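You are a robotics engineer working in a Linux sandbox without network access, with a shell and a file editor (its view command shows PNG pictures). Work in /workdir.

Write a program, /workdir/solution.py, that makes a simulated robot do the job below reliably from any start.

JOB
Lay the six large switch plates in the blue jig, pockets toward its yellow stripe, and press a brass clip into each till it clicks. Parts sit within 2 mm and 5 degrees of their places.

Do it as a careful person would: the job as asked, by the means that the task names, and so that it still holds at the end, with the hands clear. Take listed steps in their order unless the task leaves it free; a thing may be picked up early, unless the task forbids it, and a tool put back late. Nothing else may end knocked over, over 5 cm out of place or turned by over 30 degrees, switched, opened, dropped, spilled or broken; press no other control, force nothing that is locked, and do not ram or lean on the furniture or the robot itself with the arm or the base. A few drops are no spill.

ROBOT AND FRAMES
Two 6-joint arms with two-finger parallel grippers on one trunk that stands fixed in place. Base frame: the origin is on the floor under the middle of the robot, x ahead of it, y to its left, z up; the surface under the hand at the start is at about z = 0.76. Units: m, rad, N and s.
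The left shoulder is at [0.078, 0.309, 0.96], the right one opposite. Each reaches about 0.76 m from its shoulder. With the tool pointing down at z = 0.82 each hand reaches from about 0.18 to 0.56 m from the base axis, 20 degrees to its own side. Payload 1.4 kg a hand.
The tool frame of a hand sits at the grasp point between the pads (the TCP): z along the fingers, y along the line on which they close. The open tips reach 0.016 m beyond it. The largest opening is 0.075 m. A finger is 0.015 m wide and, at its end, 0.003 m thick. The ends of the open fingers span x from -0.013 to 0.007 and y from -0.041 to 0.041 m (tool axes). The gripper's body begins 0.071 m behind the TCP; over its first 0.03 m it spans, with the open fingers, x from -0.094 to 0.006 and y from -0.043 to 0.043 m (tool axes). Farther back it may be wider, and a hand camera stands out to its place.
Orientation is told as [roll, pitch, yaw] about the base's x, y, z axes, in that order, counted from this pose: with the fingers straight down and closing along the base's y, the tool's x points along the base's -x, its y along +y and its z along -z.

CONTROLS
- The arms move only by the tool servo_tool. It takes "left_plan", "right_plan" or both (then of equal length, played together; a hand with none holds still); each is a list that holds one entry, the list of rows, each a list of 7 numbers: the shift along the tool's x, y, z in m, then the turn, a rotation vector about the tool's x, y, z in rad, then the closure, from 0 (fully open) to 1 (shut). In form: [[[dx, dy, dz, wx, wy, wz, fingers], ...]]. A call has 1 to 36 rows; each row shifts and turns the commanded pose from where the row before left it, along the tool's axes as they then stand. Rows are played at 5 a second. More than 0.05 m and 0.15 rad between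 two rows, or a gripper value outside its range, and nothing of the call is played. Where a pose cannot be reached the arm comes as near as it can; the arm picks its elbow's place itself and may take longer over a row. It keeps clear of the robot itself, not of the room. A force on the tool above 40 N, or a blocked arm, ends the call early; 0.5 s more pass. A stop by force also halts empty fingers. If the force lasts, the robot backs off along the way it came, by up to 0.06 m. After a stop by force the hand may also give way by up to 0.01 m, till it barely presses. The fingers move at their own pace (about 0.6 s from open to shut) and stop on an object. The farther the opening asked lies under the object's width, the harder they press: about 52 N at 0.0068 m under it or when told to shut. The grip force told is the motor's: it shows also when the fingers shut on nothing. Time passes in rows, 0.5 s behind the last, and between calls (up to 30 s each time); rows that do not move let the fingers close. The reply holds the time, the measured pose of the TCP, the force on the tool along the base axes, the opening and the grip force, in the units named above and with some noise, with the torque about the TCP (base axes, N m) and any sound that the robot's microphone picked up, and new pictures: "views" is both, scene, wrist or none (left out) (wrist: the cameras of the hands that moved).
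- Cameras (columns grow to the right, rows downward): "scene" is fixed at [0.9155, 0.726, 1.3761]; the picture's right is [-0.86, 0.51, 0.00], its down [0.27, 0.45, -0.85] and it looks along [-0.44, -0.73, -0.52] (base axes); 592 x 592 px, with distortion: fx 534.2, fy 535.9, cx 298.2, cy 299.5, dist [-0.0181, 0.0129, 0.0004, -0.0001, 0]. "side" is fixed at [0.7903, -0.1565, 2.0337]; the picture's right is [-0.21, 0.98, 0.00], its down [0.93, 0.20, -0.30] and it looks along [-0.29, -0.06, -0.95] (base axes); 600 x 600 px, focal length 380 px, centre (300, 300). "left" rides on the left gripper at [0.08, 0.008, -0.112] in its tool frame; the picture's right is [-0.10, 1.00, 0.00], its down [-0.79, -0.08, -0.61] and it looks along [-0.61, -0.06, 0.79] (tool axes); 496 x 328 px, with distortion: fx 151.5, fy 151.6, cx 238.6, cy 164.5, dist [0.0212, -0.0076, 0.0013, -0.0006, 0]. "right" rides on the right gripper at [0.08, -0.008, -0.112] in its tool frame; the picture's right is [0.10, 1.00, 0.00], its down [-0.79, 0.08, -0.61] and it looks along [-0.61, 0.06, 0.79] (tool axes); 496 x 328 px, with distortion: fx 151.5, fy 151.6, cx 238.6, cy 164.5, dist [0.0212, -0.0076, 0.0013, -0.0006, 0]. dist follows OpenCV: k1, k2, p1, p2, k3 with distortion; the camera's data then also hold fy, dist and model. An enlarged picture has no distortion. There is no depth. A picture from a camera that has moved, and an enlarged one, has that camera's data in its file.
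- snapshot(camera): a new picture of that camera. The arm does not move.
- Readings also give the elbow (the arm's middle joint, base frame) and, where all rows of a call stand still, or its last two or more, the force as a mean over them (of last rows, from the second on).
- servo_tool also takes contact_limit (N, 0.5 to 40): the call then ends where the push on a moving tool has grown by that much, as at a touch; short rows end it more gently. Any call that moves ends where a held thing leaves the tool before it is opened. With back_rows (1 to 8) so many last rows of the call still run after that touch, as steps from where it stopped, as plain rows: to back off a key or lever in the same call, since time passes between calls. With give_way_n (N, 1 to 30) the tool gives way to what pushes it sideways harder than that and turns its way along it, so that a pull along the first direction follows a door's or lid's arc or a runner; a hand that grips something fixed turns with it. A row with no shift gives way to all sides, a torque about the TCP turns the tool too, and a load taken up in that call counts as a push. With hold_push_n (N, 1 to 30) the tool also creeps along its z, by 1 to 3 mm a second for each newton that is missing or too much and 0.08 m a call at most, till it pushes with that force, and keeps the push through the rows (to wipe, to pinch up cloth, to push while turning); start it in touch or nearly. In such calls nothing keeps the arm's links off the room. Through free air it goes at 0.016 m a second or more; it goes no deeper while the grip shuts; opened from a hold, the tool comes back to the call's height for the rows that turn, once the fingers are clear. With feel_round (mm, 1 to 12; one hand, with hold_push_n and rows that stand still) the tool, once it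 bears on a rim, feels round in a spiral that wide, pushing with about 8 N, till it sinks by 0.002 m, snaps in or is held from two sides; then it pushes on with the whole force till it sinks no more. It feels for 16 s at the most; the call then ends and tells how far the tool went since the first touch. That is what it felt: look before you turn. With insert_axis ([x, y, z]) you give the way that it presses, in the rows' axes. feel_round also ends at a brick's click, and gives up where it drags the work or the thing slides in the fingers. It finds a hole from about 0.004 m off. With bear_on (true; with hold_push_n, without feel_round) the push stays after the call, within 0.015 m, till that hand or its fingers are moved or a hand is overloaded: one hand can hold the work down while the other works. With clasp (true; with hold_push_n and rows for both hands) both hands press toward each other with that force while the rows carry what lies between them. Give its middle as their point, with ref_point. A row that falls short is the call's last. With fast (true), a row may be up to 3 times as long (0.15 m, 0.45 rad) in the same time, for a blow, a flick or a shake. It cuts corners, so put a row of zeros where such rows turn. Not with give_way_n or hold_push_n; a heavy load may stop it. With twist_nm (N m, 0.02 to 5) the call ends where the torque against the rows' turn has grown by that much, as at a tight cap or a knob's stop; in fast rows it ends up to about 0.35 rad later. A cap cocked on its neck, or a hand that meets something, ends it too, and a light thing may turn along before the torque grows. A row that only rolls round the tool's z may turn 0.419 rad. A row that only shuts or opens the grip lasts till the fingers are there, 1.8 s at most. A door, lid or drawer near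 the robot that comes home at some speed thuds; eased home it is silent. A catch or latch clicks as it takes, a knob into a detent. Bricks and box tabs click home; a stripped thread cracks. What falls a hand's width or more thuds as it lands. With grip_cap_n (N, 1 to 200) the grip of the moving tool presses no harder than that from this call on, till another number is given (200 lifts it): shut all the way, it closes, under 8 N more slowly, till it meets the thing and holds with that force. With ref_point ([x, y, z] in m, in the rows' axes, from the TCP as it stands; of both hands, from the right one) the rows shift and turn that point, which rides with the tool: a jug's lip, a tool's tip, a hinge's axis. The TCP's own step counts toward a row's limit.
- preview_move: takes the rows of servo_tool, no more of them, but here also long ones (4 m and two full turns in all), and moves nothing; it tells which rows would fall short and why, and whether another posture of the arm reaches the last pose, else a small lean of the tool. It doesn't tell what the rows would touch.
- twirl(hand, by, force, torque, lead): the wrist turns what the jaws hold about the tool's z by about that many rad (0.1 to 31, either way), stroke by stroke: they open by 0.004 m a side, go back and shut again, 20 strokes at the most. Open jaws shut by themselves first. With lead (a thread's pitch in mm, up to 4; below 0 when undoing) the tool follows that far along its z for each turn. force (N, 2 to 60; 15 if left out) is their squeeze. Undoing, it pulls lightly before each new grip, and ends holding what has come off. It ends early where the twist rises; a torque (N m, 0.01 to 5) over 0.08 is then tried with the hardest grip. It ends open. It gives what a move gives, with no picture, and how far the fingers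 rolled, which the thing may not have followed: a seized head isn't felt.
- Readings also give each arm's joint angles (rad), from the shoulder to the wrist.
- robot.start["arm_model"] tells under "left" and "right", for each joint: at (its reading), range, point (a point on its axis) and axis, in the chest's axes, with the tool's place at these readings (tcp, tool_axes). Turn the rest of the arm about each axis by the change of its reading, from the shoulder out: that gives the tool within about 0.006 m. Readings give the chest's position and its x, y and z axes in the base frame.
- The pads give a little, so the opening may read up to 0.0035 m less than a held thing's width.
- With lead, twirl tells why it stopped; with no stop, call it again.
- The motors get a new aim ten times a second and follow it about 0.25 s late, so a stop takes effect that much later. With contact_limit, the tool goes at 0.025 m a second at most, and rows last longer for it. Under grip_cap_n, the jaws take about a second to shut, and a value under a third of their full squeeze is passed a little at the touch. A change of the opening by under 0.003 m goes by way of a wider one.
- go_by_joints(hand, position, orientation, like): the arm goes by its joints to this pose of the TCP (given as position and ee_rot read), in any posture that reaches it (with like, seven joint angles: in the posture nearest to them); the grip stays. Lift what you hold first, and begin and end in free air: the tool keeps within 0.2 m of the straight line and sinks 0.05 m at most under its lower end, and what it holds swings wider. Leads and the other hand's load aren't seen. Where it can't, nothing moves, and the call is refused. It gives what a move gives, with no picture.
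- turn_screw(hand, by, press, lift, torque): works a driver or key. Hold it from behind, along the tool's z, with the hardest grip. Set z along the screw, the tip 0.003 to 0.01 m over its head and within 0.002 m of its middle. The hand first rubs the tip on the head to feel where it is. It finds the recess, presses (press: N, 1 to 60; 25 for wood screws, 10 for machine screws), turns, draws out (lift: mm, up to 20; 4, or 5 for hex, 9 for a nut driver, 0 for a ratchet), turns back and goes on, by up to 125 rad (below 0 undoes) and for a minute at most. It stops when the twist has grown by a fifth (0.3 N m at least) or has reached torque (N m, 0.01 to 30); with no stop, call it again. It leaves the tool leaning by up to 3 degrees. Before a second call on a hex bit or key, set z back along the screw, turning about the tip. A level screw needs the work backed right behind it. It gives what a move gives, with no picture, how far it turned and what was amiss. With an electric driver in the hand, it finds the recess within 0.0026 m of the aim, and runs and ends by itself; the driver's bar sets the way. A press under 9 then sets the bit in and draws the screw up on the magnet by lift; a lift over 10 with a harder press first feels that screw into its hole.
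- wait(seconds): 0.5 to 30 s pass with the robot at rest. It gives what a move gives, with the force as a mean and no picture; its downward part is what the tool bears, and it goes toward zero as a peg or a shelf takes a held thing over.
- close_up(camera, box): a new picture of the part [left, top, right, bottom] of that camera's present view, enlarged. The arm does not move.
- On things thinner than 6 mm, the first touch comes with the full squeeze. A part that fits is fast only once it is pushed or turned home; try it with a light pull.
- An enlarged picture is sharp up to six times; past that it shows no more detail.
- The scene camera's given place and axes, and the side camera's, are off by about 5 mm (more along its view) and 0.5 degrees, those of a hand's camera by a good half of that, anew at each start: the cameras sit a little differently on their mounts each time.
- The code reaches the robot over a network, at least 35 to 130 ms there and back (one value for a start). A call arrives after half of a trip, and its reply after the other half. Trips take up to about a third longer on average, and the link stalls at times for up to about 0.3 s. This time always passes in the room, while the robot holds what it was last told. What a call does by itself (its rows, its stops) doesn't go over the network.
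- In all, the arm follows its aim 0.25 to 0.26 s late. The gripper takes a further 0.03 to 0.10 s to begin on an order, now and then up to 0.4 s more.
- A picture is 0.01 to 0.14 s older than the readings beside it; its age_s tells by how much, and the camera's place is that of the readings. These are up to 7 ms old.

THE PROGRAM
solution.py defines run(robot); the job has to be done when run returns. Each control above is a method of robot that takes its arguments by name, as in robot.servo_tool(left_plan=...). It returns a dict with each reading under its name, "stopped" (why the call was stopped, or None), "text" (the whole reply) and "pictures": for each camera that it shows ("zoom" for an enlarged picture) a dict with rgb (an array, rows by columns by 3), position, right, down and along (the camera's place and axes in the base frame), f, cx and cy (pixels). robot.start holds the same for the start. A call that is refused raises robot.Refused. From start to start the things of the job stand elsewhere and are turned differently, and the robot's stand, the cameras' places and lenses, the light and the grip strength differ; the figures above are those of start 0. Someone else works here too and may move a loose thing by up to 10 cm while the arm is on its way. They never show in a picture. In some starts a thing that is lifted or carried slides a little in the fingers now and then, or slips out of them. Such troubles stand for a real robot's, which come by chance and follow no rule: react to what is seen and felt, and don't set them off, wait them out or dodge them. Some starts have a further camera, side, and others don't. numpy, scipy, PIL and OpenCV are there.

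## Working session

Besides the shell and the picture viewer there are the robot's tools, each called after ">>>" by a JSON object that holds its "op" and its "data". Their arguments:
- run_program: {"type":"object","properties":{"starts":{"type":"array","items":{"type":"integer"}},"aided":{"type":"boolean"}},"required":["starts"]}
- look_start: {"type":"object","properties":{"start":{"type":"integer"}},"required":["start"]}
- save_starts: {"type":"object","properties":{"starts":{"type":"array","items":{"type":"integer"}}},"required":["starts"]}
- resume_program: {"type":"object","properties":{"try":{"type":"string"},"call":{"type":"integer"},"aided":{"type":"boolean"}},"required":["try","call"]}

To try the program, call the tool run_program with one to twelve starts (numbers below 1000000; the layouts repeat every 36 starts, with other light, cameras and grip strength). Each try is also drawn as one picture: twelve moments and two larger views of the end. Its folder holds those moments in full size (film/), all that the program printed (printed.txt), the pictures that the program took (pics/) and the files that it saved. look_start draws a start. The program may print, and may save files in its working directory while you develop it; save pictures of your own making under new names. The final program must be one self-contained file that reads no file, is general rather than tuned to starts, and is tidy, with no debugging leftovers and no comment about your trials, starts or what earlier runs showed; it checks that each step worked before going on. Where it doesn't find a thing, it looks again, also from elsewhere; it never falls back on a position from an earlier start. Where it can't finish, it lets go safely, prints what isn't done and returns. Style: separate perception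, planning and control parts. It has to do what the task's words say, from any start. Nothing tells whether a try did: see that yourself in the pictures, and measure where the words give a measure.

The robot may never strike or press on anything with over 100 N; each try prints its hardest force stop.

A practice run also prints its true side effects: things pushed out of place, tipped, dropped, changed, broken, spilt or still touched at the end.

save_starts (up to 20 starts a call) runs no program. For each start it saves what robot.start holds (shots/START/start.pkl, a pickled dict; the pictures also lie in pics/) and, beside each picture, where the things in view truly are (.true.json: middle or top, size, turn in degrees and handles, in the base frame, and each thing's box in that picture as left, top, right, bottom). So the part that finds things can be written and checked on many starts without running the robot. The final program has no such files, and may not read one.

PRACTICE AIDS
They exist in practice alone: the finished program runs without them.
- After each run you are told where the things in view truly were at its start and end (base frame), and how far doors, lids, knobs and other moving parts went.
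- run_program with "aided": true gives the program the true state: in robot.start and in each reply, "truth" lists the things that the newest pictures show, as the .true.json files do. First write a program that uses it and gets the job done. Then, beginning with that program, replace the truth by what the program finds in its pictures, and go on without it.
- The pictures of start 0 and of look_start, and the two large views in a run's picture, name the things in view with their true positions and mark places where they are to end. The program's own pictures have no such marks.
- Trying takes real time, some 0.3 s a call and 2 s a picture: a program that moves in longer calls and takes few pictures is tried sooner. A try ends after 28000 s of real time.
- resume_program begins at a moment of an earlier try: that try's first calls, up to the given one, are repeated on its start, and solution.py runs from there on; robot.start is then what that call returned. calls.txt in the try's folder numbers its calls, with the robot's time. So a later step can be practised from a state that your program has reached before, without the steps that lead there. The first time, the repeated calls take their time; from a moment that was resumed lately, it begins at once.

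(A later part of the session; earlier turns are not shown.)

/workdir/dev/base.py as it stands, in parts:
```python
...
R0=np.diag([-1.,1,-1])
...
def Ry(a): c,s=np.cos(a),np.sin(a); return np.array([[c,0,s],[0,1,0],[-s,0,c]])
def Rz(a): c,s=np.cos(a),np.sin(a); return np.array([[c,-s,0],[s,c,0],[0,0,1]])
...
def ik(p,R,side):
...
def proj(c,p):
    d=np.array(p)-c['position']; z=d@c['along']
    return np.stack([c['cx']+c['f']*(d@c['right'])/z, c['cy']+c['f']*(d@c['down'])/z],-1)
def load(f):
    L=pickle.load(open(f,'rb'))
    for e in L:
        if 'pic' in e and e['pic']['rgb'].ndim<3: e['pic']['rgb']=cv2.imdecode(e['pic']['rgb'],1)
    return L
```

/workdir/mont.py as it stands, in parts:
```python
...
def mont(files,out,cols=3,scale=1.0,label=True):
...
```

```bash
cd /workdir; cat dev/e3.py; cat dev/a2.py; cat dev/a5.py; cat mont.py
```

```text
def box_for(c,pts,minw=82.7,margin=1.1):
    u=proj(c,pts); lo,hi=u.min(0),u.max(0); m=(lo+hi)/2; H,W=c['rgb'].shape[:2]
    w=max((hi-lo)[0]*margin,(hi-lo)[1]*margin*W/H,minw if W!=H else W/6); w=min(w,W); h=w*H/W
    m=np.clip(m,[w/2,h/2],[W-w/2,H-h/2])
    return [m[0]-w/2,m[1]-h/2,m[0]+w/2,m[1]+h/2]
def jmove(g,h,q,/,**kw):
    sd=SIDE[h]; q0=ik(*g.cmd[h],sd); n=int(np.ceil(max(np.abs(q-q0).sum()/0.12,1)))
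    P=[fk(q0+(q-q0)*(i+1)/n,sd) for i in range(n)]
    for k in range(0,n,30):
        r=g.path(h,P[k:k+30],hold=2*(k+30>=n),**kw)
        if 'out of reach' in r['text'] or r['stopped']: print(r['text']); g.cmd[h]=g.pose(h)
def run(robot):
    g=Rig(robot)
    try: body(g,robot)
    finally:
        for e in g.log:
            if 'pic' in e: e['pic']['rgb']=cv2.imencode('.png',e['pic']['rgb'])[1]
        g.save()
def body(g,robot):
    st=robot.start
    jmove(g,'left',np.array([0.9,0.1,0,-0.1,0,0]))
    h='right'; sd=-1
    for cn in('scene',):
      c=st['pictures'][cn]
      for p,yaw in(([0.47,-0.2,0.85],None),([0.47,-0.2,0.85],-0.7)):
        p=np.array(p); d=c['position']-p; y=np.arctan2(d[1],d[0])-np.pi/2 if yaw is None else yaw
        el=np.arctan2(d[2],np.hypot(*d[:2])) if yaw is None else 0
        R=Rz(y)@Rx(el)@R0; q=ik(p,R,sd); print(q)
        jmove(g,h,q,g=1.0); g.path(h,[],hold=4); pp,RR=g.pose(h)
        g.zoom(cn,box_for(c,np.array([pp-RR[:,2]*0.02])),'fingside')
        g.zoom(cn,box_for(c,np.array([pp-RR[:,2]*0.08]),margin=1,minw=1)+np.array([-50,-50,50,50]),'fingside')
    for h,sd in SIDE.items():
        jmove(g,h,ik(np.array([0.47,-0.25 if sd<0 else 0.1,0.87]),Rz(0)@Ry(-0.2)@R0,sd),g=1.0)
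        for cl in(0,0.3,0.6,0.85,1.0):
            g.path(h,[],g=cl,hold=5)
            g.zoom(h,[195,115,195+88,115+58.2],'fing')
        for cl in(1.0,0.6,0):
            g.path(h,[],g=cl,hold=5)
            g.zoom(h,[120,110,360,110+158.7],'fingwide')
        # survey views
        for b,r,z,pit in((0.0,0.40,0.97,0.3),(-sd*0.45,0.40,0.97,0.3),(sd*0.3,0.40,0.97,0.3)):
            p=np.array([0.06,0.3*sd,z])+Rz(b)@[r,0,0]
            q=ik(p,Rz(b)@Ry(-0.08)@R0,sd)
            jmove(g,h,q,g=1.0); g.snap(h,'survey')
            g.zoom(h,[140,30,338,30+131],'survey')
        jmove(g,h,np.array([0.9*sd,0.1,0,-0.1,0,0]))
    c=st['pictures']['scene']
    for ctr in([0.55,-0.4,0.77],[0.55,-0.12,0.77],[0.5,0.15,0.77],[0.5,0.4,0.77]):
        for cn in('scene','side'):
            g.zoom(cn,box_for(st['pictures'][cn],np.array([np.array(ctr)+[a*0.15,b*0.14,0] for a in(-1,1) for b in(-1,1)])),'fixed')
    rng=np.random.default_rng(int(st['left_position'][0]*1e4)); h='right'; sd=-1
    qn=ik(np.array([0.39,-0.05,0.80+0.02]),R0,sd); jmove(g,h,ik(np.array([0.39,-0.05,0.9]),R0,sd)); jmove(g,h,qn)
    D=np.array([4,14,9,9,8,9])*1e-3
    def qm(): return ik(*g.pose(h),sd)
    for k in range(90):
        q=qm(); a=rng.uniform(0.7,2.6,6)*D*np.sign(qn-q+rng.normal(0,0.006,6)); 
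        g.path(h,[fk(q+a,sd),fk(q,sd)],tag='pulse'); g.log[-1].update(q0=q,a=a,q1=qm())
    for k in range(24):
        q=qm(); tg=qn+rng.normal(0,0.01,6); n=(8,12,18)[k%3]; per=(1,2)[k//3%2]
        amp=np.linspace(2.6,0.7,n) if per==1 else np.linspace(2.0,0.5,n)
        g.path(h,[fk(tg+D*np.array([1,1,-1,-1,1,1])*amp[i]*(-1)**(i//per),sd) for i in range(n)]+[fk(tg,sd)],tag='dither'); g.log[-1].update(q0=q,tg=tg,n=n,per=per,q1=qm())
exec(open('/workdir/dev/fitlib.py').read())
from scipy.optimize import minimize
J0={0:[0.395,-0.046],5:[0.390,0.072],11:[0.395,0.095],17:[0.385,0.049]}
def coarse(c,M):
    # colour-region alignment
    hsv=cv2.cvtColor(c['rgb'],cv2.COLOR_RGB2HSV)
    b=((hsv[...,0]>98)&(hsv[...,0]<122)&(hsv[...,1]>90)); y=((hsv[...,0]>17)&(hsv[...,0]<30)&(hsv[...,1]>120)&(hsv[...,2]>130))
    fm=fingermask(c)>0
    gx,gy=np.meshgrid(np.linspace(-0.06,0.06,61),np.linspace(-0.155,0.155,80)); P=np.stack([gx,gy,0*gx],-1).reshape(-1,3)
    ins=(abs(P[:,0])<0.045)&(abs(P[:,1])<0.1375); st=(P[:,0]>0.032)&(P[:,0]<0.041)&(abs(P[:,1])<0.12)
    for sg in (8,3):
        B=cv2.GaussianBlur(((b|y)*2.-1)*~fm,(0,0),sg).astype(np.float32);Y=cv2.GaussianBlur((y*1.-b*0.5)*~fm,(0,0),sg/2).astype(np.float32)
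        def cost(x):
            U=pix(c,app(bump(M,x*[.01,.01,.01,.03,.03,.03]),P)).astype(np.float32)[None]
            return -(cv2.remap(B,U[...,0],U[...,1],1)[0]@(ins*2.-1)+2*cv2.remap(Y,U[...,0],U[...,1],1)[0]@st)+8*(x@x)
        x=minimize(cost,np.zeros(6),method='Powell',options=dict(xtol=0.02,ftol=1e-3)).x; M=bump(M,x*[.01,.01,.01,.03,.03,.03])
    return M
res={};ims=[]
for s in J0:
    L=load(f'/workdir/dev/cal{s}.pkl'); res[s]=[]
    for i,e in enumerate(L):
        if e['tag']=='cal' and 'pic' in e:
            c=e['pic']; M=inv(camT(c))@T(np.eye(3),J0[s]+[0.772]); M=coarse(c,M)
            M,q,(tg,n,w)=fitpose(c,M,jig_model(JIG),sigs=(5,3,2,1.5,1.2,1.2),mask=fingermask(c))
            res[s].append(dict(i=i,h=e['cam'],M=M,q=q,n=(w>0.5).sum(),c={k:v for k,v in c.items() if k!='rgb'},r=e['r'],cmd=L[i-1]['cmd'],prev=L[i-3]['r']))
            if s==0 and i%24==5: ims.append(draw(c,M,jig_model(JIG),1))
    print(s,' '.join('%.2f'%r['q'] for r in res[s]))
pickle.dump(res,open('/workdir/dev/jigfits.pkl','wb'))
mont(ims,'/workdir/pics/m.png',3,1)
exec(open('/workdir/dev/fitlib.py').read())
res=pickle.load(open('/workdir/dev/jigfits2.pkl','rb'))
def grav(q):
    a=0.264*np.sin(q[1]); b=0.252*np.sin(q[1]+q[2]+1.331); pit=q[1]+q[2]+q[3]
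    p,R=fk(q,1); w=fk(q,1)[0]-R@[0.044,0,0.1663]; com=w+R@[0.005,0,0.05]
    Rp=Rz(q[0])@Ry(pit); j4=w+Rp@[0,0,0.074]; F=np.array([0,0,-1.])
    t4=np.cross(com-j4,F)@Rp[:,1]; t5=np.cross(com-w,F)@Rp[:,0]
    return np.array([0,3*a+2*b+t4,2*b+t4,t4,t5,0])
for s in res:
  for h,sd in SIDE.items():
    D=[r for r in res[s] if r['h']==h and r['q']>0.85]
    for r in D:
        p,R=np.array(r['r'][h+'_position']),toolR(r['r'][h+'_ee_rot']); r['qm']=canon(r['r'][h+'_joint angles'],sd)
        r['mount']=inv(T(R,p))@camT(r['c']); r['T']=T(R,p); r['dir']=np.tanh((r['qm']-canon(r['prev'][h+'_joint angles'],sd))/0.01)
        r['g']=grav(r['qm']); r['Tc']=inv(T(*fk(r['qm'],sd)[::-1]))@camT(r['c'])
    def resid(x):
        Jg=T(Rz(x[2]),[x[0],x[1],0.772+x[33]]); out=[]
        for r in D:
            q=r['qm']; dq=x[3:9]+x[15:21]*r['g']+x[21:27]*r['dir']+x[27:33]*np.tanh(r['g']/0.01)
            p,R=fk(q+dq,sd); C=bump(T(R,p)@r['Tc'],x[9:15])
            E=inv(r['M'])@inv(C)@Jg; out.append(np.r_[E[:3,3]*1e3,rotv(E[:3,:3])*200])
        return np.array(out)
    J=np.median([ (camT(r['c'])@r['M'])[:3,3] for r in D],0)
    x0=np.zeros(34); x0[:2]=J[:2]
    sg=np.r_[1,1,.002,[.05]*6,[.003]*3,[.006]*3,.01,.02,.03,.3,.3,.01,[.01]*6,[.001]*3,.01,.01,.001,.003]
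    for k in range(2):
        x=least_squares(lambda x:np.r_[resid(x).ravel(),0.3*(x-x0)/sg],x0,loss='cauchy',x_scale=sg.clip(0,.01)).x
        r=resid(x); D=[d for d,e in zip(D,r) if abs(e).max()<2.5]
    print(s,h[0],len(r),len(D),np.sqrt((r**2).mean(0)).round(2),'J',x[[0,1,33]],'dq',(x[3:9]*1e3).round(),'mnt',(x[9:15]*1e3).round(1),'\n     sag',(x[16:20]*1e3).round(),'dir',(x[21:27]*1e3).round(1),'gsign',(x[30:32]*1e3).round(1))
import sys,cv2,numpy as np
def mont(files,out,cols=3,scale=1.0,label=True):
    ims=[cv2.imread(f) if isinstance(f,str) else f for f in files]
    ims=[cv2.resize(i,None,fx=scale,fy=scale,interpolation=cv2.INTER_CUBIC if scale>1 else cv2.INTER_AREA) for i in ims]
    H=max(i.shape[0] for i in ims);W=max(i.shape[1] for i in ims)
    rows=(len(ims)+cols-1)//cols
    M=np.zeros((rows*H,cols*W,3),np.uint8)
    for k,i in enumerate(ims):
        r,c=divmod(k,cols); M[r*H:r*H+i.shape[0],c*W:c*W+i.shape[1]]=i
        if label and isinstance(files[k],str): cv2.putText(M,files[k].split('/')[-1][:-4],(c*W+3,r*H+14),0,0.45,(0,255,0),1)
    cv2.imwrite(out,M)
if __name__=='__main__':
    mont(sys.argv[3:],'/workdir/pics/m.png',int(sys.argv[1]),float(sys.argv[2]))
```

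View /workdir/start0/pics/000_scene.png

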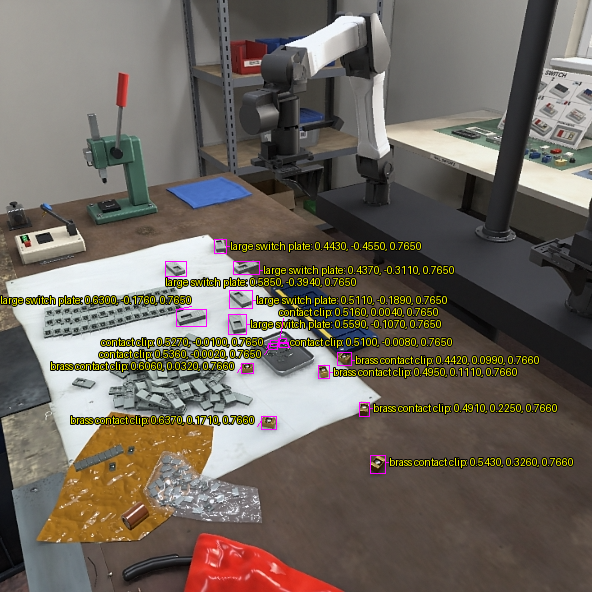

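```bash
cd /workdir; cat > /tmp/v.py <<'E'
exec(open('/workdir/dev/fitlib.py').read())
L=load('runs/009_start2/log.pkl')
ims=[e['pic']['rgb'][...,::-1].copy() for e in L if e['tag'] in('survey',) and 'pic' in e]
print(len(ims),[i.shape for i in ims][:2])
mont(ims,'pics/m.png',3,1)
ims=[e['pic']['rgb'][...,::-1].copy() for e in L if e['tag'] in('fing','fingwide') and 'pic' in e]
mont(ims[:8],'pics/m2.png',3,1)
E
python3 /tmp/v.py; cat shots/0/pics/000_scene.true.json | head -c 1500; ls shots/0/pics; cat runs/009_start2/printed.txt | tail -30 | cut -c1-400
```

```text
12 [(328, 496, 3), (324, 496, 3)]
{"time_s": 0.0, "things": [{"name": "large switch plate", "centre": [0.63, -0.176, 0.765], "size": [0.056, 0.025, 0.01], "yaw": -3.0, "tilt": 0, "foot_top_z": [0.76, 0.77], "box": [176, 309, 206, 326]}, {"name": "large switch plate", "centre": [0.437, -0.311, 0.765], "size": [0.056, 0.025, 0.01], "yaw": 5.0, "tilt": 0, "foot_top_z": [0.76, 0.77], "box": [233, 261, 259, 274]}, {"name": "large switch plate", "centre": [0.511, -0.189, 0.765], "size": [0.056, 0.025, 0.01], "yaw": -87.0, "tilt": 0, "foot_top_z": [0.76, 0.77], "box": [229, 290, 252, 308]}, {"name": "large switch plate", "centre": [0.585, -0.394, 0.765], "size": [0.056, 0.025, 0.01], "yaw": 96.0, "tilt": 0, "foot_top_z": [0.76, 0.77], "box": [165, 261, 186, 276]}, {"name": "large switch plate", "centre": [0.559, -0.107, 0.765], "size": [0.056, 0.025, 0.01], "yaw": 76.0, "tilt": 0, "foot_top_z": [0.76, 0.77], "box": [228, 314, 246, 334]}, {"name": "large switch plate", "centre": [0.443, -0.455, 0.765], "size": [0.056, 0.025, 0.01], "yaw": -105.0, "tilt": 0, "foot_top_z": [0.76, 0.77], "box": [214, 239, 226, 253]}, {"name": "brass contact clip", "centre": [0.491, 0.225, 0.766], "size": [0.021, 0.013, 0.012], "yaw": 48.0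, "tilt": 0, "foot_top_z": [0.76, 0.772], "box": [359, 402, 369, 416]}, {"name": "brass contact clip", "centre": [0.495, 0.111, 0.766], "size": [0.021, 0.013, 0.012], "yaw": 72.0, "tilt": 0, "foot_top_z": [0.76, 0.772], "box": [318, 365, 329, 378]}, {"name": "brass contact clip", "centre": [0.543, 0.326000_left.json
000_left.png
000_left.true.json
000_right.json
000_right.png
000_right.true.json
000_scene.json
000_scene.png
000_scene.true.json
000_side.json
000_side.png
000_side.true.json
[ 0.0691  0.8103 -0.3021 -0.532   0.4291 -0.0571]
[ 0.1601  0.7719 -0.2961 -0.4758 -0.     -0.8601]
```

View /workdir/pics/m.png

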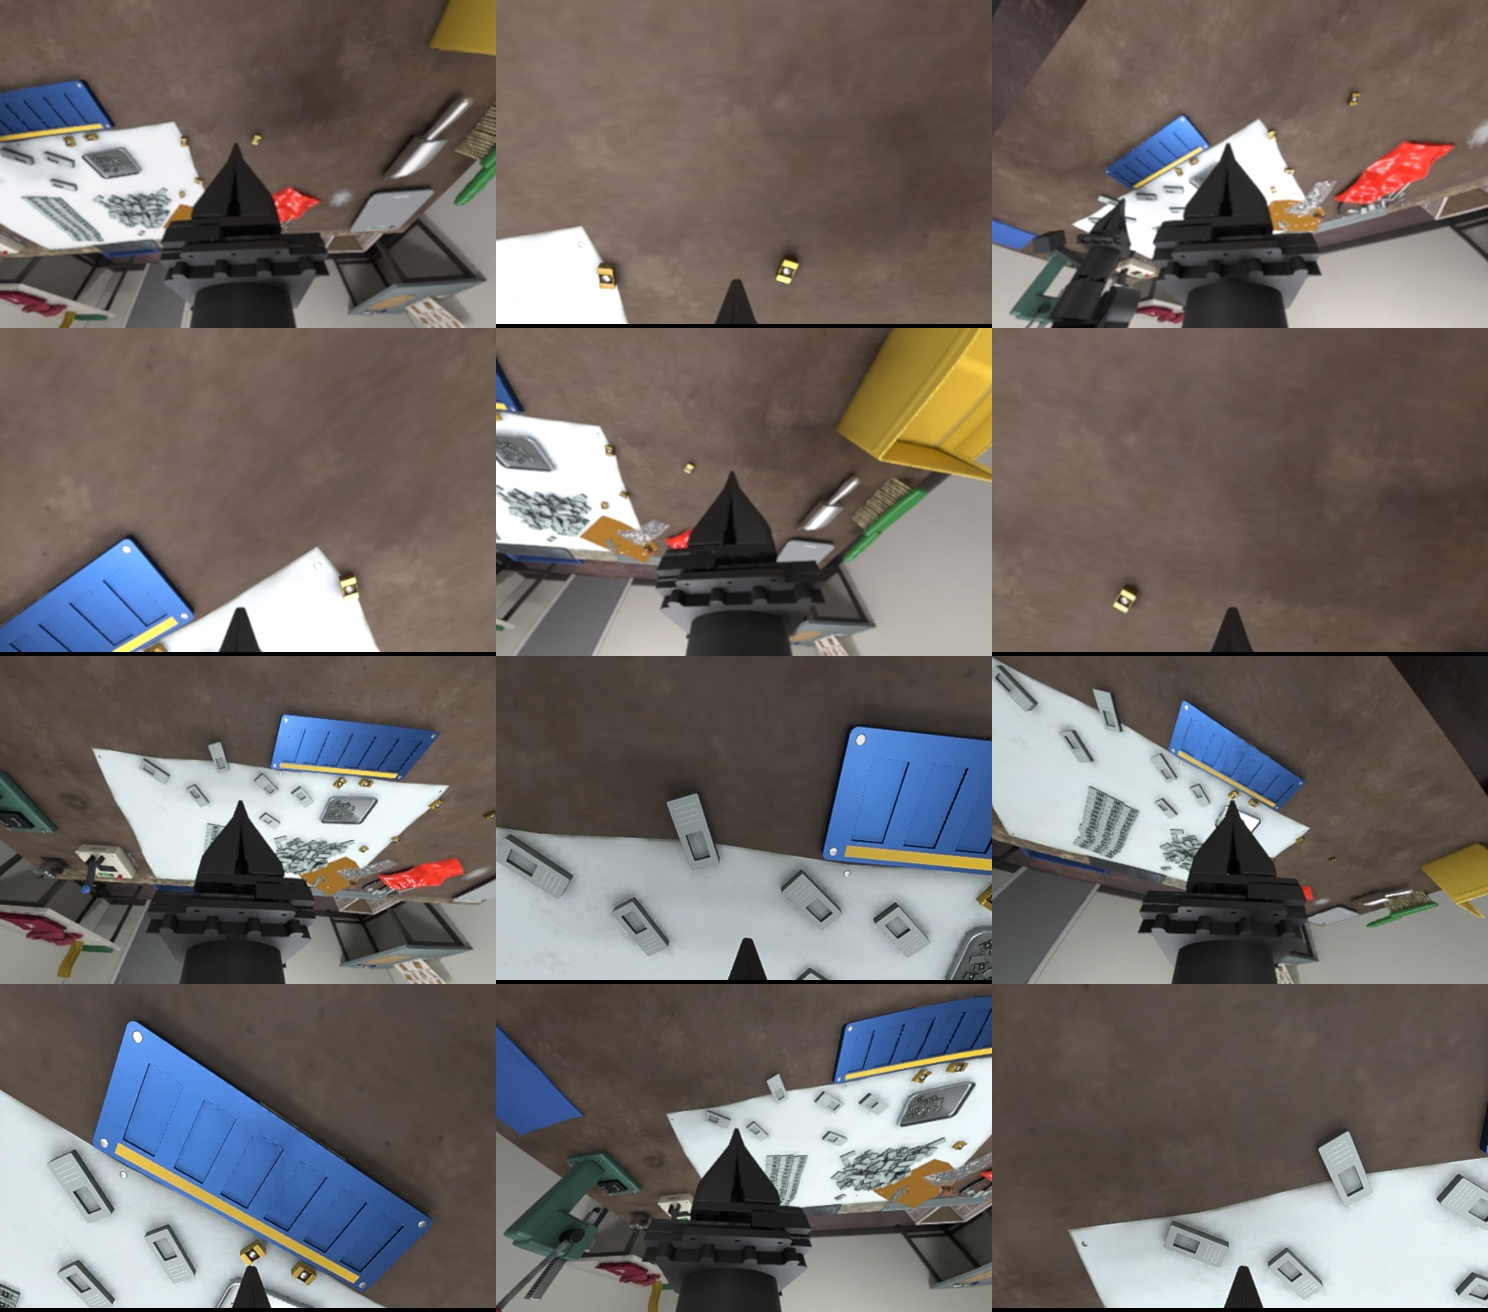

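View /workdir/pics/m2.png

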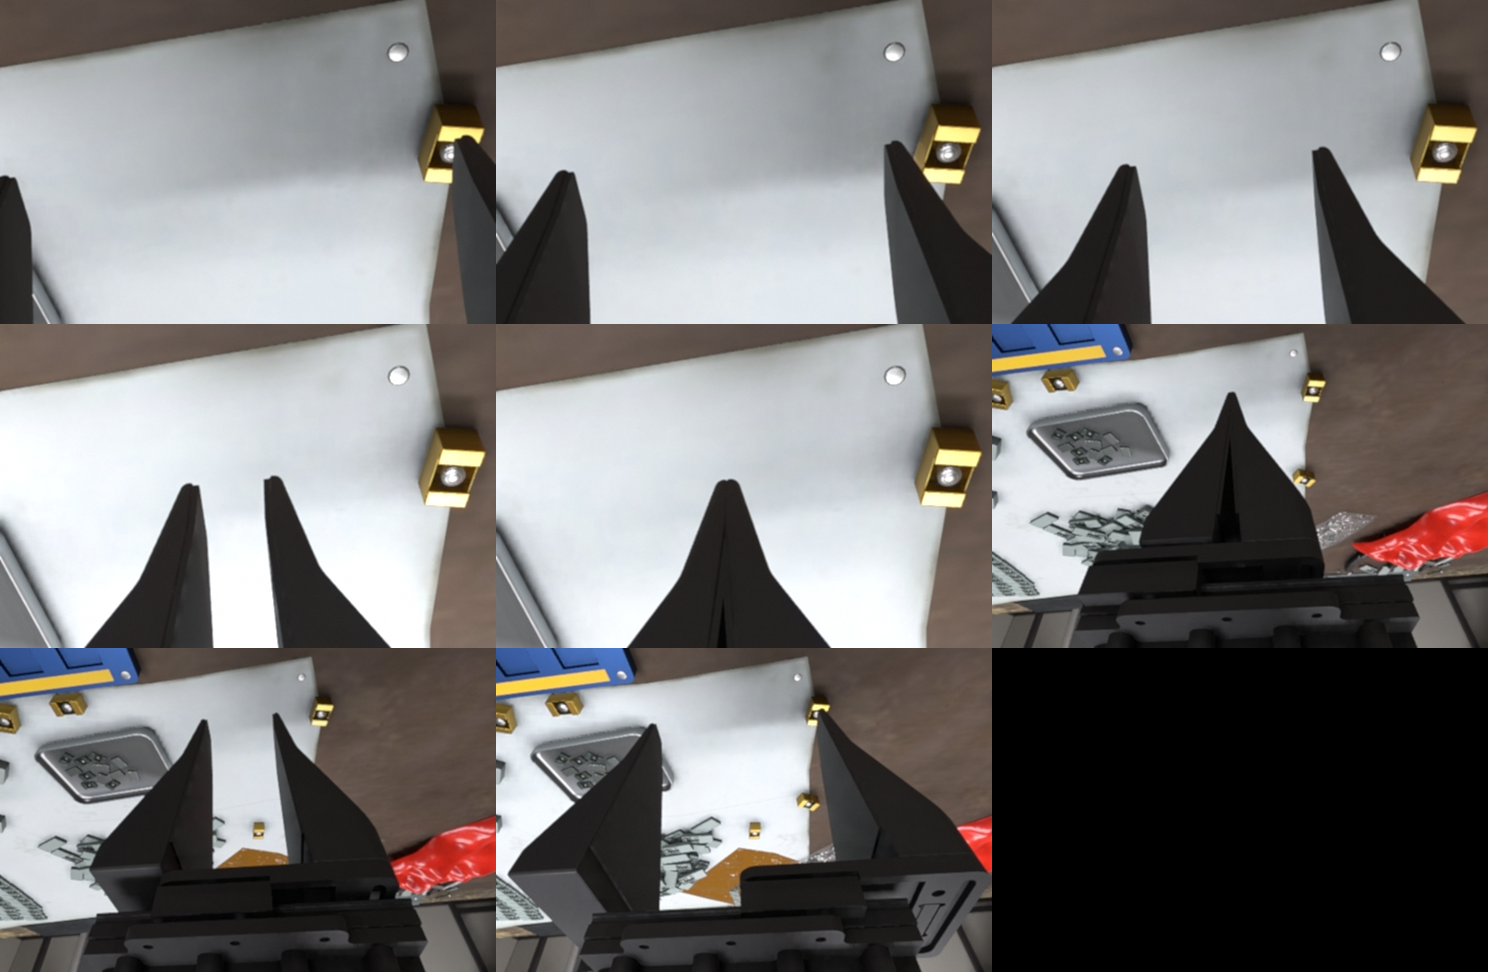

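```bash
cd /workdir; cat > /tmp/v.py <<'E'
exec(open('/workdir/dev/fitlib.py').read())
import json,glob,collections
names=collections.Counter(); ims=[]; TR={}
for s in range(36):
    st=pickle.load(open(f'shots/{s}/start.pkl','rb')); th={}
    for f in glob.glob(f'shots/{s}/pics/*.true.json'):
        for t in json.load(open(f))['things']: th[(t['name'],tuple(t.get('centre',t.get('top',[]))))]=t
    TR[s]=list(th.values())
    for k in th: names[k[0]]+=1
    c=st['pictures']['side']
    X,Y=np.meshgrid(np.arange(0.1,0.85,0.002),np.arange(0.65,-0.7,-0.002),indexing='ij')
    U=proj(c,np.stack([X,Y,0*X+0.765],-1)).astype(np.float32)
    im=cv2.remap(c['rgb'],U[...,0],U[...,1],1)[::-1,:,::-1].copy()
    hsv=cv2.cvtColor(im[::-1],cv2.COLOR_BGR2HSV); m=((hsv[...,0]>98)&(hsv[...,0]<122)&(hsv[...,1]>90)&(abs(Y)<0.35)&(X<0.6)&(X>0.25)).astype(np.uint8)
    n,l,stt,ce=cv2.connectedComponentsWithStats(m); k=1+stt[1:,4].argmax() if n>1 else 0
    P=np.stack([X[l==k],Y[l==k]],1).astype(np.float32); (cx,cy),(w,h),a=cv2.minAreaRect(P)
    print(s,st['chest position'],set(t['foot_top_z'][0] for t in TR[s] if 'large' in t['name']),'jig %.3f %.3f  %.3f %.3f %.1f'%(cx,cy,w,h,a),[sum(n in t['name'] for t in TR[s]) for n in('large','brass')],st['left_position'],st['right_position'])
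    ims.append(im)
print(names); pickle.dump(TR,open('dev/truth.pkl','wb'))
mont([ims[i] for i in (1,2,3,4,8,13,22,35)],'pics/m.png',2,1)
E
python3 /tmp/v.py
```

```text
0 [0.0, -0.0001, 0.96] {0.76} jig 0.387 -0.047  0.084 0.278 0.4 [6, 6] [0.2819, 0.4371, 1.0186] [0.3382, -0.2049, 0.9767]
1 [0.0001, 0.0, 0.9601] {0.76} jig 0.398 0.105  0.278 0.092 90.0 [6, 6] [0.2169, 0.5068, 1.0039] [0.2953, -0.4084, 0.974]
2 [-0.0, -0.0, 0.96] {0.76} jig 0.447 -0.100  0.276 0.094 90.0 [6, 6] [0.2875, 0.4175, 0.9742] [0.331, -0.2158, 0.9763]
3 [0.0001, 0.0001, 0.96] {0.76} jig 0.390 0.005  0.278 0.096 90.0 [6, 6] [0.2718, 0.4547, 0.9741] [0.2534, -0.4726, 0.9752]
4 [0.0002, 0.0002, 0.9601] {0.76} jig 0.373 0.105  0.265 0.073 82.9 [6, 6] [0.237, 0.4968, 0.975] [0.2818, -0.4294, 0.9725]
5 [0.0002, -0.0001, 0.9599] {0.76} jig 0.391 0.072  0.246 0.094 88.7 [6, 6] [0.2625, 0.465, 0.9744] [0.3212, -0.1024, 0.977]
6 [-0.0, -0.0001, 0.96] {0.76} jig 0.379 -0.004  0.085 0.277 0.8 [6, 6] [0.2565, 0.4736, 0.9752] [0.2724, -0.4495, 1.0259]
7 [-0.0002, -0.0, 0.9601] {0.76} jig 0.438 -0.047  0.278 0.096 90.0 [6, 6] [0.2585, 0.4671, 0.9747] [0.2643, -0.4582, 0.9757]
8 [0.0001, 0.0001, 0.9599] {0.76} jig 0.397 -0.003  0.278 0.094 90.0 [6, 6] [0.282, 0.4393, 0.9742] [0.2976, -0.1493, 0.9765]
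9 [-0.0001, 0.0001, 0.9599] {0.76} jig 0.396 0.103  0.094 0.279 0.5 [6, 6] [0.3198, 0.2344, 0.9767] [0.2891, -0.4186, 0.9746]
10 [0.0, -0.0, 0.9599] {0.76} jig 0.393 -0.095  0.094 0.278 0.0 [6, 6] [0.3072, 0.1405, 0.9762] [0.2529, -0.4751, 0.9755]
11 [-0.0, -0.0, 0.96] {0.76} jig 0.397 0.075  0.234 0.094 90.0 [6, 6] [0.2993, 0.1518, 0.9762] [0.2809, -0.4336, 0.9739]
12 [0.0, -0.0001, 0.9601] {0.76} jig 0.393 0.046  0.094 0.281 0.9 [6, 6] [0.2543, 0.4762, 0.9748] [0.3205, -0.1, 0.9771]
13 [-0.0, -0.0001, 0.96] {0.76} jig 0.438 0.039  0.278 0.096 90.0 [6, 6] [0.2463, 0.4843, 1.0028] [0.2751, -0.4418, 0.9727]
14 [-0.0001, -0.0001, 0.96] {0.76} jig 0.396 -0.096  0.096 0.276 0.0 [6, 6] [0.3014, 0.3882, 0.9741] [0.273, -0.2858, 0.9759]
15 [0.0, 0.0001, 0.9599] {0.76} jig 0.451 0.057  0.278 0.094 90.0 [6, 6] [0.2895, 0.1712, 1.0239] [0.2691, -0.451, 0.9732]
16 [-0.0001, 0.0, 0.96] {0.76} jig 0.397 0.001  0.085 0.275 0.9 [6, 6] [0.2577, 0.4711, 1.0162] [0.3011, -0.1425, 0.9765]
17 [0.0001, 0.0001, 0.96] {0.76} jig 0.382 0.049  0.278 0.082 89.6 [6, 6] [0.3127, 0.114, 0.9772] [0.3015, -0.1404, 1.0059]
18 [0.0001, -0.0001, 0.96] {0.76} jig 0.397 -0.100  0.276 0.094 90.0 [6, 6] [0.264, 0.0687, 0.9771] [0.3344, -0.2083, 0.9763]
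19 [-0.0001, 0.0, 0.96] {0.76} jig 0.385 0.042  0.203 0.090 88.5 [6, 6] [0.2705, 0.4565, 0.9746] [0.3122, -0.1199, 0.9771]
20 [0.0002, -0.0, 0.96] {0.76} jig 0.391 -0.055  0.278 0.086 90.0 [6, 6] [0.309, 0.1318, 0.9758] [0.2541, -0.4718, 0.9751]
21 [0.0001, 0.0001, 0.9601] {0.76} jig 0.401 0.003  0.094 0.278 -0.0 [6, 6] [0.2663, 0.4583, 1.0292] [0.2581, -0.4685, 1.0242]
22 [0.0, 0.0, 0.9599] {0.76} jig 0.390 -0.099  0.278 0.092 90.0 [6, 6] [0.2726, -0.0023, 0.9784] [0.2921, -0.354, 0.9759]
23 [0.0001, -0.0001, 0.9601] {0.76} jig 0.379 0.018  0.077 0.201 1.3 [6, 6] [0.3118, 0.1217, 0.9773] [0.248, -0.4778, 1.0242]
24 [0.0, 0.0, 0.9599] {0.76} jig 0.396 -0.009  0.092 0.279 1.0 [6, 6] [0.2725, 0.451, 0.9744] [0.2955, -0.1604, 0.9762]
25 [0.0001, 0.0, 0.96] {0.76} jig 0.394 -0.061  0.278 0.096 90.0 [6, 6] [0.2734, 0.0292, 0.9767] [0.3221, -0.2278, 0.9761]
26 [0.0001, -0.0001, 0.9603] {0.76} jig 0.394 0.003  0.278 0.092 90.0 [6, 6] [0.3339, 0.2831, 0.9988] [0.2729, -0.0371, 1.0054]
27 [0.0002, 0.0001, 0.96] {0.76} jig 0.392 0.006  0.280 0.092 90.0 [6, 6] [0.336, 0.2115, 0.9766] [0.2764, -0.4413, 1.0132]
28 [-0.0002, 0.0, 0.96] {0.76} jig 0.399 -0.047  0.093 0.279 0.5 [6, 6] [0.2672, 0.0546, 0.9773] [0.315, -0.2362, 0.9764]
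29 [0.0, -0.0001, 0.9601] {0.76} jig 0.395 0.092  0.276 0.094 90.0 [6, 6] [0.1933, 0.5263, 0.9753] [0.3055, -0.3816, 0.9748]
30 [-0.0001, -0.0001, 0.9599] {0.76} jig 0.396 -0.052  0.093 0.277 0.5 [6, 6] [0.2767, 0.4375, 0.9731] [0.2934, -0.1587, 0.9762]
31 [-0.0001, 0.0, 0.96] {0.76} jig 0.409 0.104  0.280 0.094 90.0 [6, 6] [0.3515, 0.2386, 0.9771] [0.3102, -0.1255, 1.0061]
32 [-0.0, 0.0, 0.9601] {0.76} jig 0.395 0.106  0.280 0.094 90.0 [6, 6] [0.3082, 0.1251, 0.9771] [0.271, -0.4515, 1.0124]
33 [0.0, 0.0, 0.96] {0.76} jig 0.400 -0.003  0.095 0.279 0.5 [6, 6] [0.3186, 0.1007, 0.9776] [0.2571, -0.0914, 1.0137]
34 [-0.0001, -0.0, 0.96] {0.76} jig 0.445 0.058  0.281 0.092 89.4 [6, 6] [0.246, 0.4854, 0.9748] [0.2766, -0.4438, 0.976]
35 [0.0001, 0.0001, 0.9598] {0.76} jig 0.398 -0.043  0.088 0.278 0.0 [6, 6] [0.279, 0.4432, 0.9736] [0.2466, -0.4833, 1.016]
Counter({'large switch plate': 216, 'brass contact clip': 216, 'contact clip': 75, 'microfibre cloth': 11, 'moulded switch plate': 11, 'press lever': 10, 'assembled switch plate': 9, 'steel clip dish': 7, 'press ram': 3})
```

View /workdir/pics/m.png

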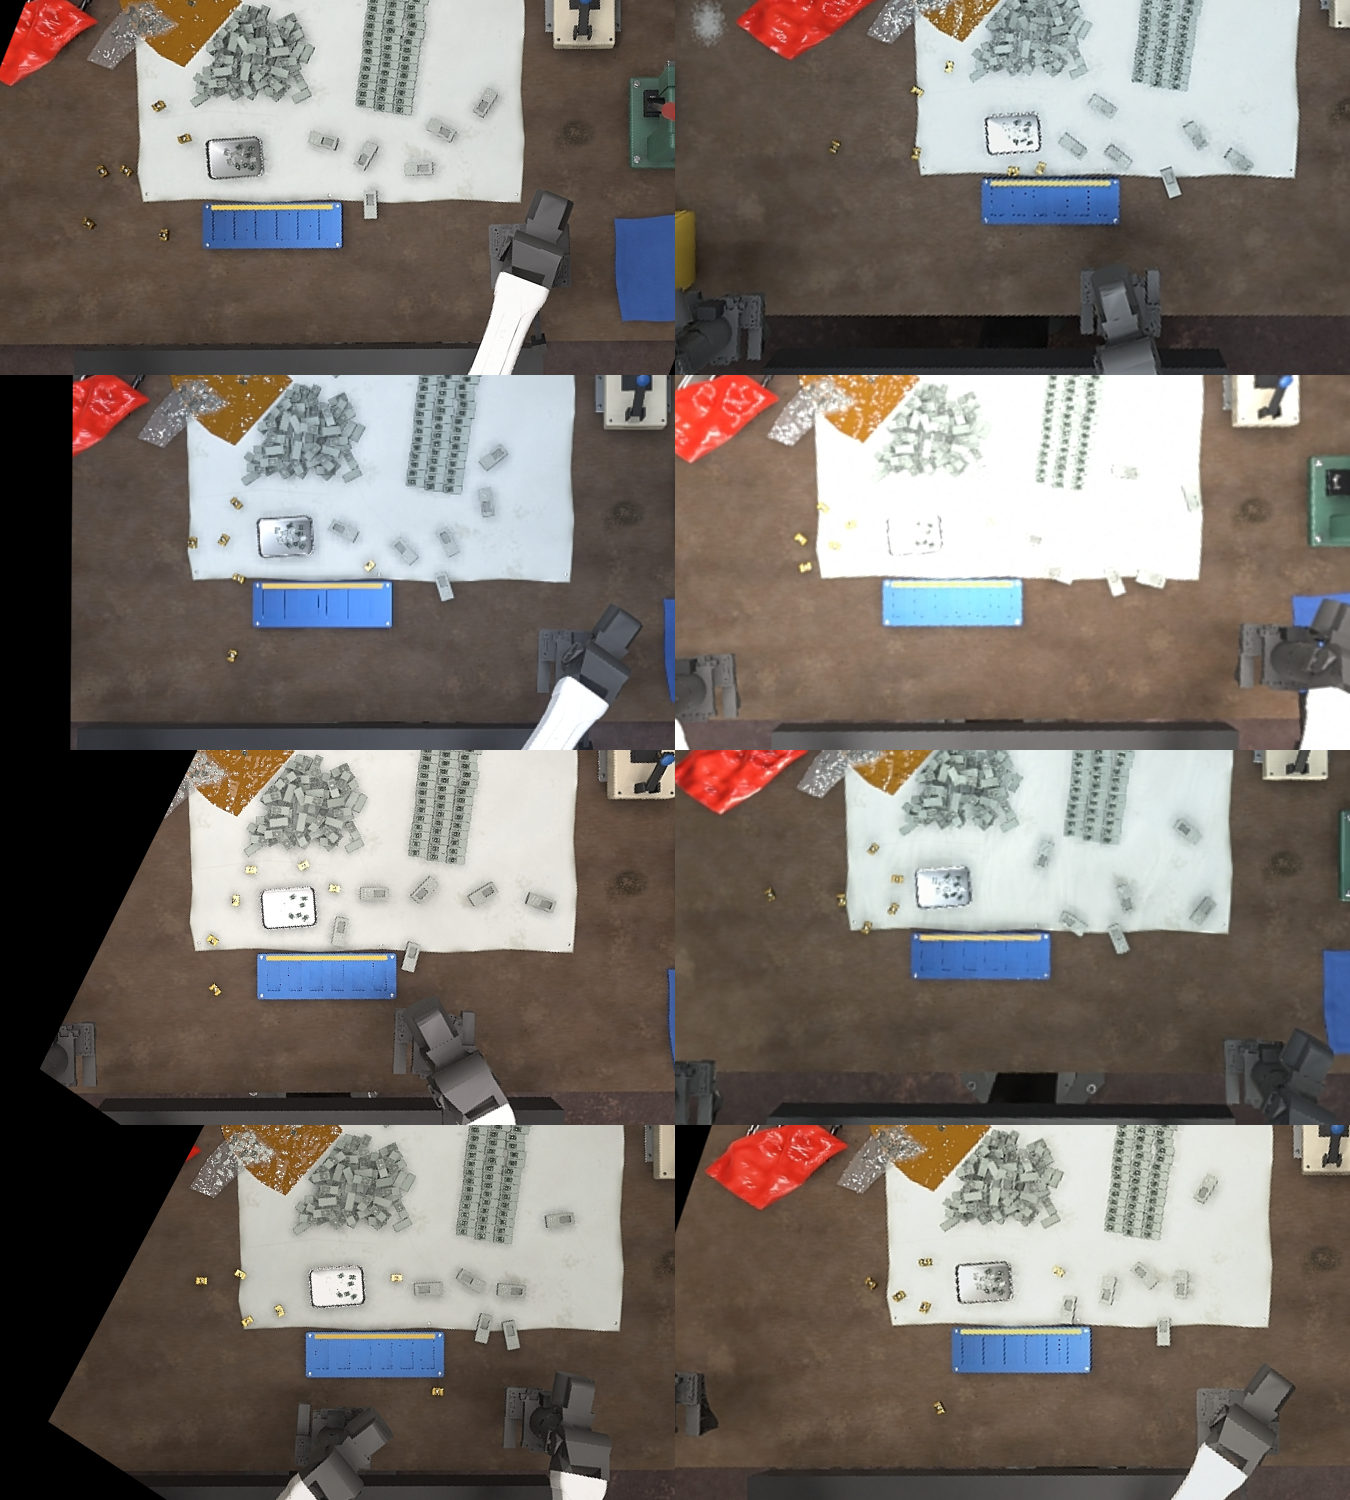

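```bash
cd /workdir; cat > /tmp/v.py <<'E'
exec(open('/workdir/dev/fitlib.py').read())
TR=pickle.load(open('dev/truth.pkl','rb'))
import collections
seen=collections.defaultdict(list)
for s in TR:
    for t in TR[s]:
        if 'large' not in t['name'] and 'brass' not in t['name']: seen[t['name']].append((s,t.get('centre'),t.get('size')))
for k in seen: print(k,seen[k][:5])
def ok(q): return q is not None and -3.1<q[3]<-0.06 and abs(q[4])<1.45 and abs(q[5])<2.0 and q[2]>-1.33+0.3
out=[]
for s in TR:
    for t in TR[s]:
        if 'large' in t['name'] or 'brass' in t['name']:
            row=[]
            for mis,ks in((0,(0,2)),(0,(0,1,2,3)),(10,(0,1,2,3)),(20,(0,1,2,3)),(30,(0,1,2,3))):
                best=99
                for tilt in range(0,61,3):
                    for sd in(1,-1):
                        for k in ks:
                            for m in {-mis,0,mis}:
                                R=Rz(np.radians(t['yaw']+90*k+m))@Ry(-np.radians(tilt))@R0
                                tip=np.array(t['centre'])*[1,1,0]+[0,0,0.765]; p=tip-R[:,2]*0.016
                                if best==99 and ok(ik(p,R,sd)) and ok(ik(p+[0,0,0.02],R,sd)): best=tilt
                    if best<99: break
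                row.append(best)
            out.append([s,'large' in t['name'],*row])
out=np.array(out)
for pl in(1,0):
    o=out[out[:,1]==pl]
    for j in range(2,7): print(pl,j,np.histogram(o[:,j],[0,1,11,21,31,37,43,46,52,61,100])[0])
print(out[out[:,3]>42])
E
python3 /tmp/v.py
```

```text
contact clip [(0, [0.51, -0.008, 0.765], [0.014, 0.008, 0.003]), (0, [0.527, -0.01, 0.765], [0.014, 0.008, 0.003]), (0, [0.516, 0.004, 0.765], [0.014, 0.008, 0.003]), (0, [0.536, -0.002, 0.765], [0.014, 0.008, 0.003]), (2, [0.56, -0.058, 0.765], [0.014, 0.008, 0.003])]
microfibre cloth [(1, [0.308, -0.688, 0.763], None), (3, [0.307, -0.788, 0.763], None), (4, [0.308, -0.688, 0.763], None), (6, [0.307, -0.788, 0.763], None), (13, [0.357, -0.738, 0.763], None)]
press lever [(1, [0.566, -0.621, 1.047], None), (3, [0.566, -0.721, 1.047], None), (4, [0.566, -0.621, 1.047], None), (6, [0.566, -0.721, 1.047], None), (13, [0.616, -0.671, 1.047], None)]
press ram [(1, [0.63, -0.664, 0.96], None), (4, [0.63, -0.664, 0.96], None), (29, [0.63, -0.664, 0.96], None)]
steel clip dish [(16, [0.53, 0.075, 0.765], [0.11, 0.08, 0.011]), (20, [0.53, 0.025, 0.765], [0.11, 0.08, 0.011]), (26, [0.53, 0.075, 0.765], [0.11, 0.08, 0.011]), (28, [0.53, 0.025, 0.765], [0.11, 0.08, 0.011]), (30, [0.53, 0.025, 0.765], [0.11, 0.08, 0.011])]
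assembled switch plate [(16, [0.63, -0.22, 0.762], [0.037, 0.017, 0.005]), (16, [0.639, -0.183, 0.762], [0.037, 0.017, 0.005]), (16, [0.624, -0.258, 0.762], [0.037, 0.017, 0.005]), (28, [0.63, -0.27, 0.762], [0.037, 0.017, 0.005]), (28, [0.624, -0.308, 0.762], [0.037, 0.017, 0.005])]
moulded switch plate [(20, [0.649, 0.096, 0.762], [0.037, 0.017, 0.005]), (20, [0.666, 0.083, 0.767], [0.037, 0.017, 0.005]), (20, [0.664, 0.031, 0.767], [0.037, 0.017, 0.005]), (26, [0.649, 0.145, 0.762], [0.037, 0.017, 0.005]), (26, [0.666, 0.132, 0.767], [0.037, 0.017, 0.005])]
1 2 [127  28  19  20   4   3   2   2   1  10]
1 3 [149   9  25  24   3   3   3   0   0   0]
1 4 [164   1  18  25   4   3   1   0   0   0]
1 5 [164   0  22  23   5   1   1   0   0   0]
1 6 [168   0  19  22   6   0   1   0   0   0]
0 2 [136  24  12  24   5   2   1   2   0  10]
0 3 [154   9  19  29   4   0   0   1   0   0]
0 4 [161   5  17  28   4   0   0   1   0   0]
0 5 [170   0  13  29   3   0   0   1   0   0]
0 6 [169   0  14  30   2   0   0   1   0   0]
[[ 2  0 48 48 48 48 48]
 [ 3  1 48 45 39 36 36]
 [30  1 45 45 42 39 36]
 [35  1 45 45 45 45 45]]
```

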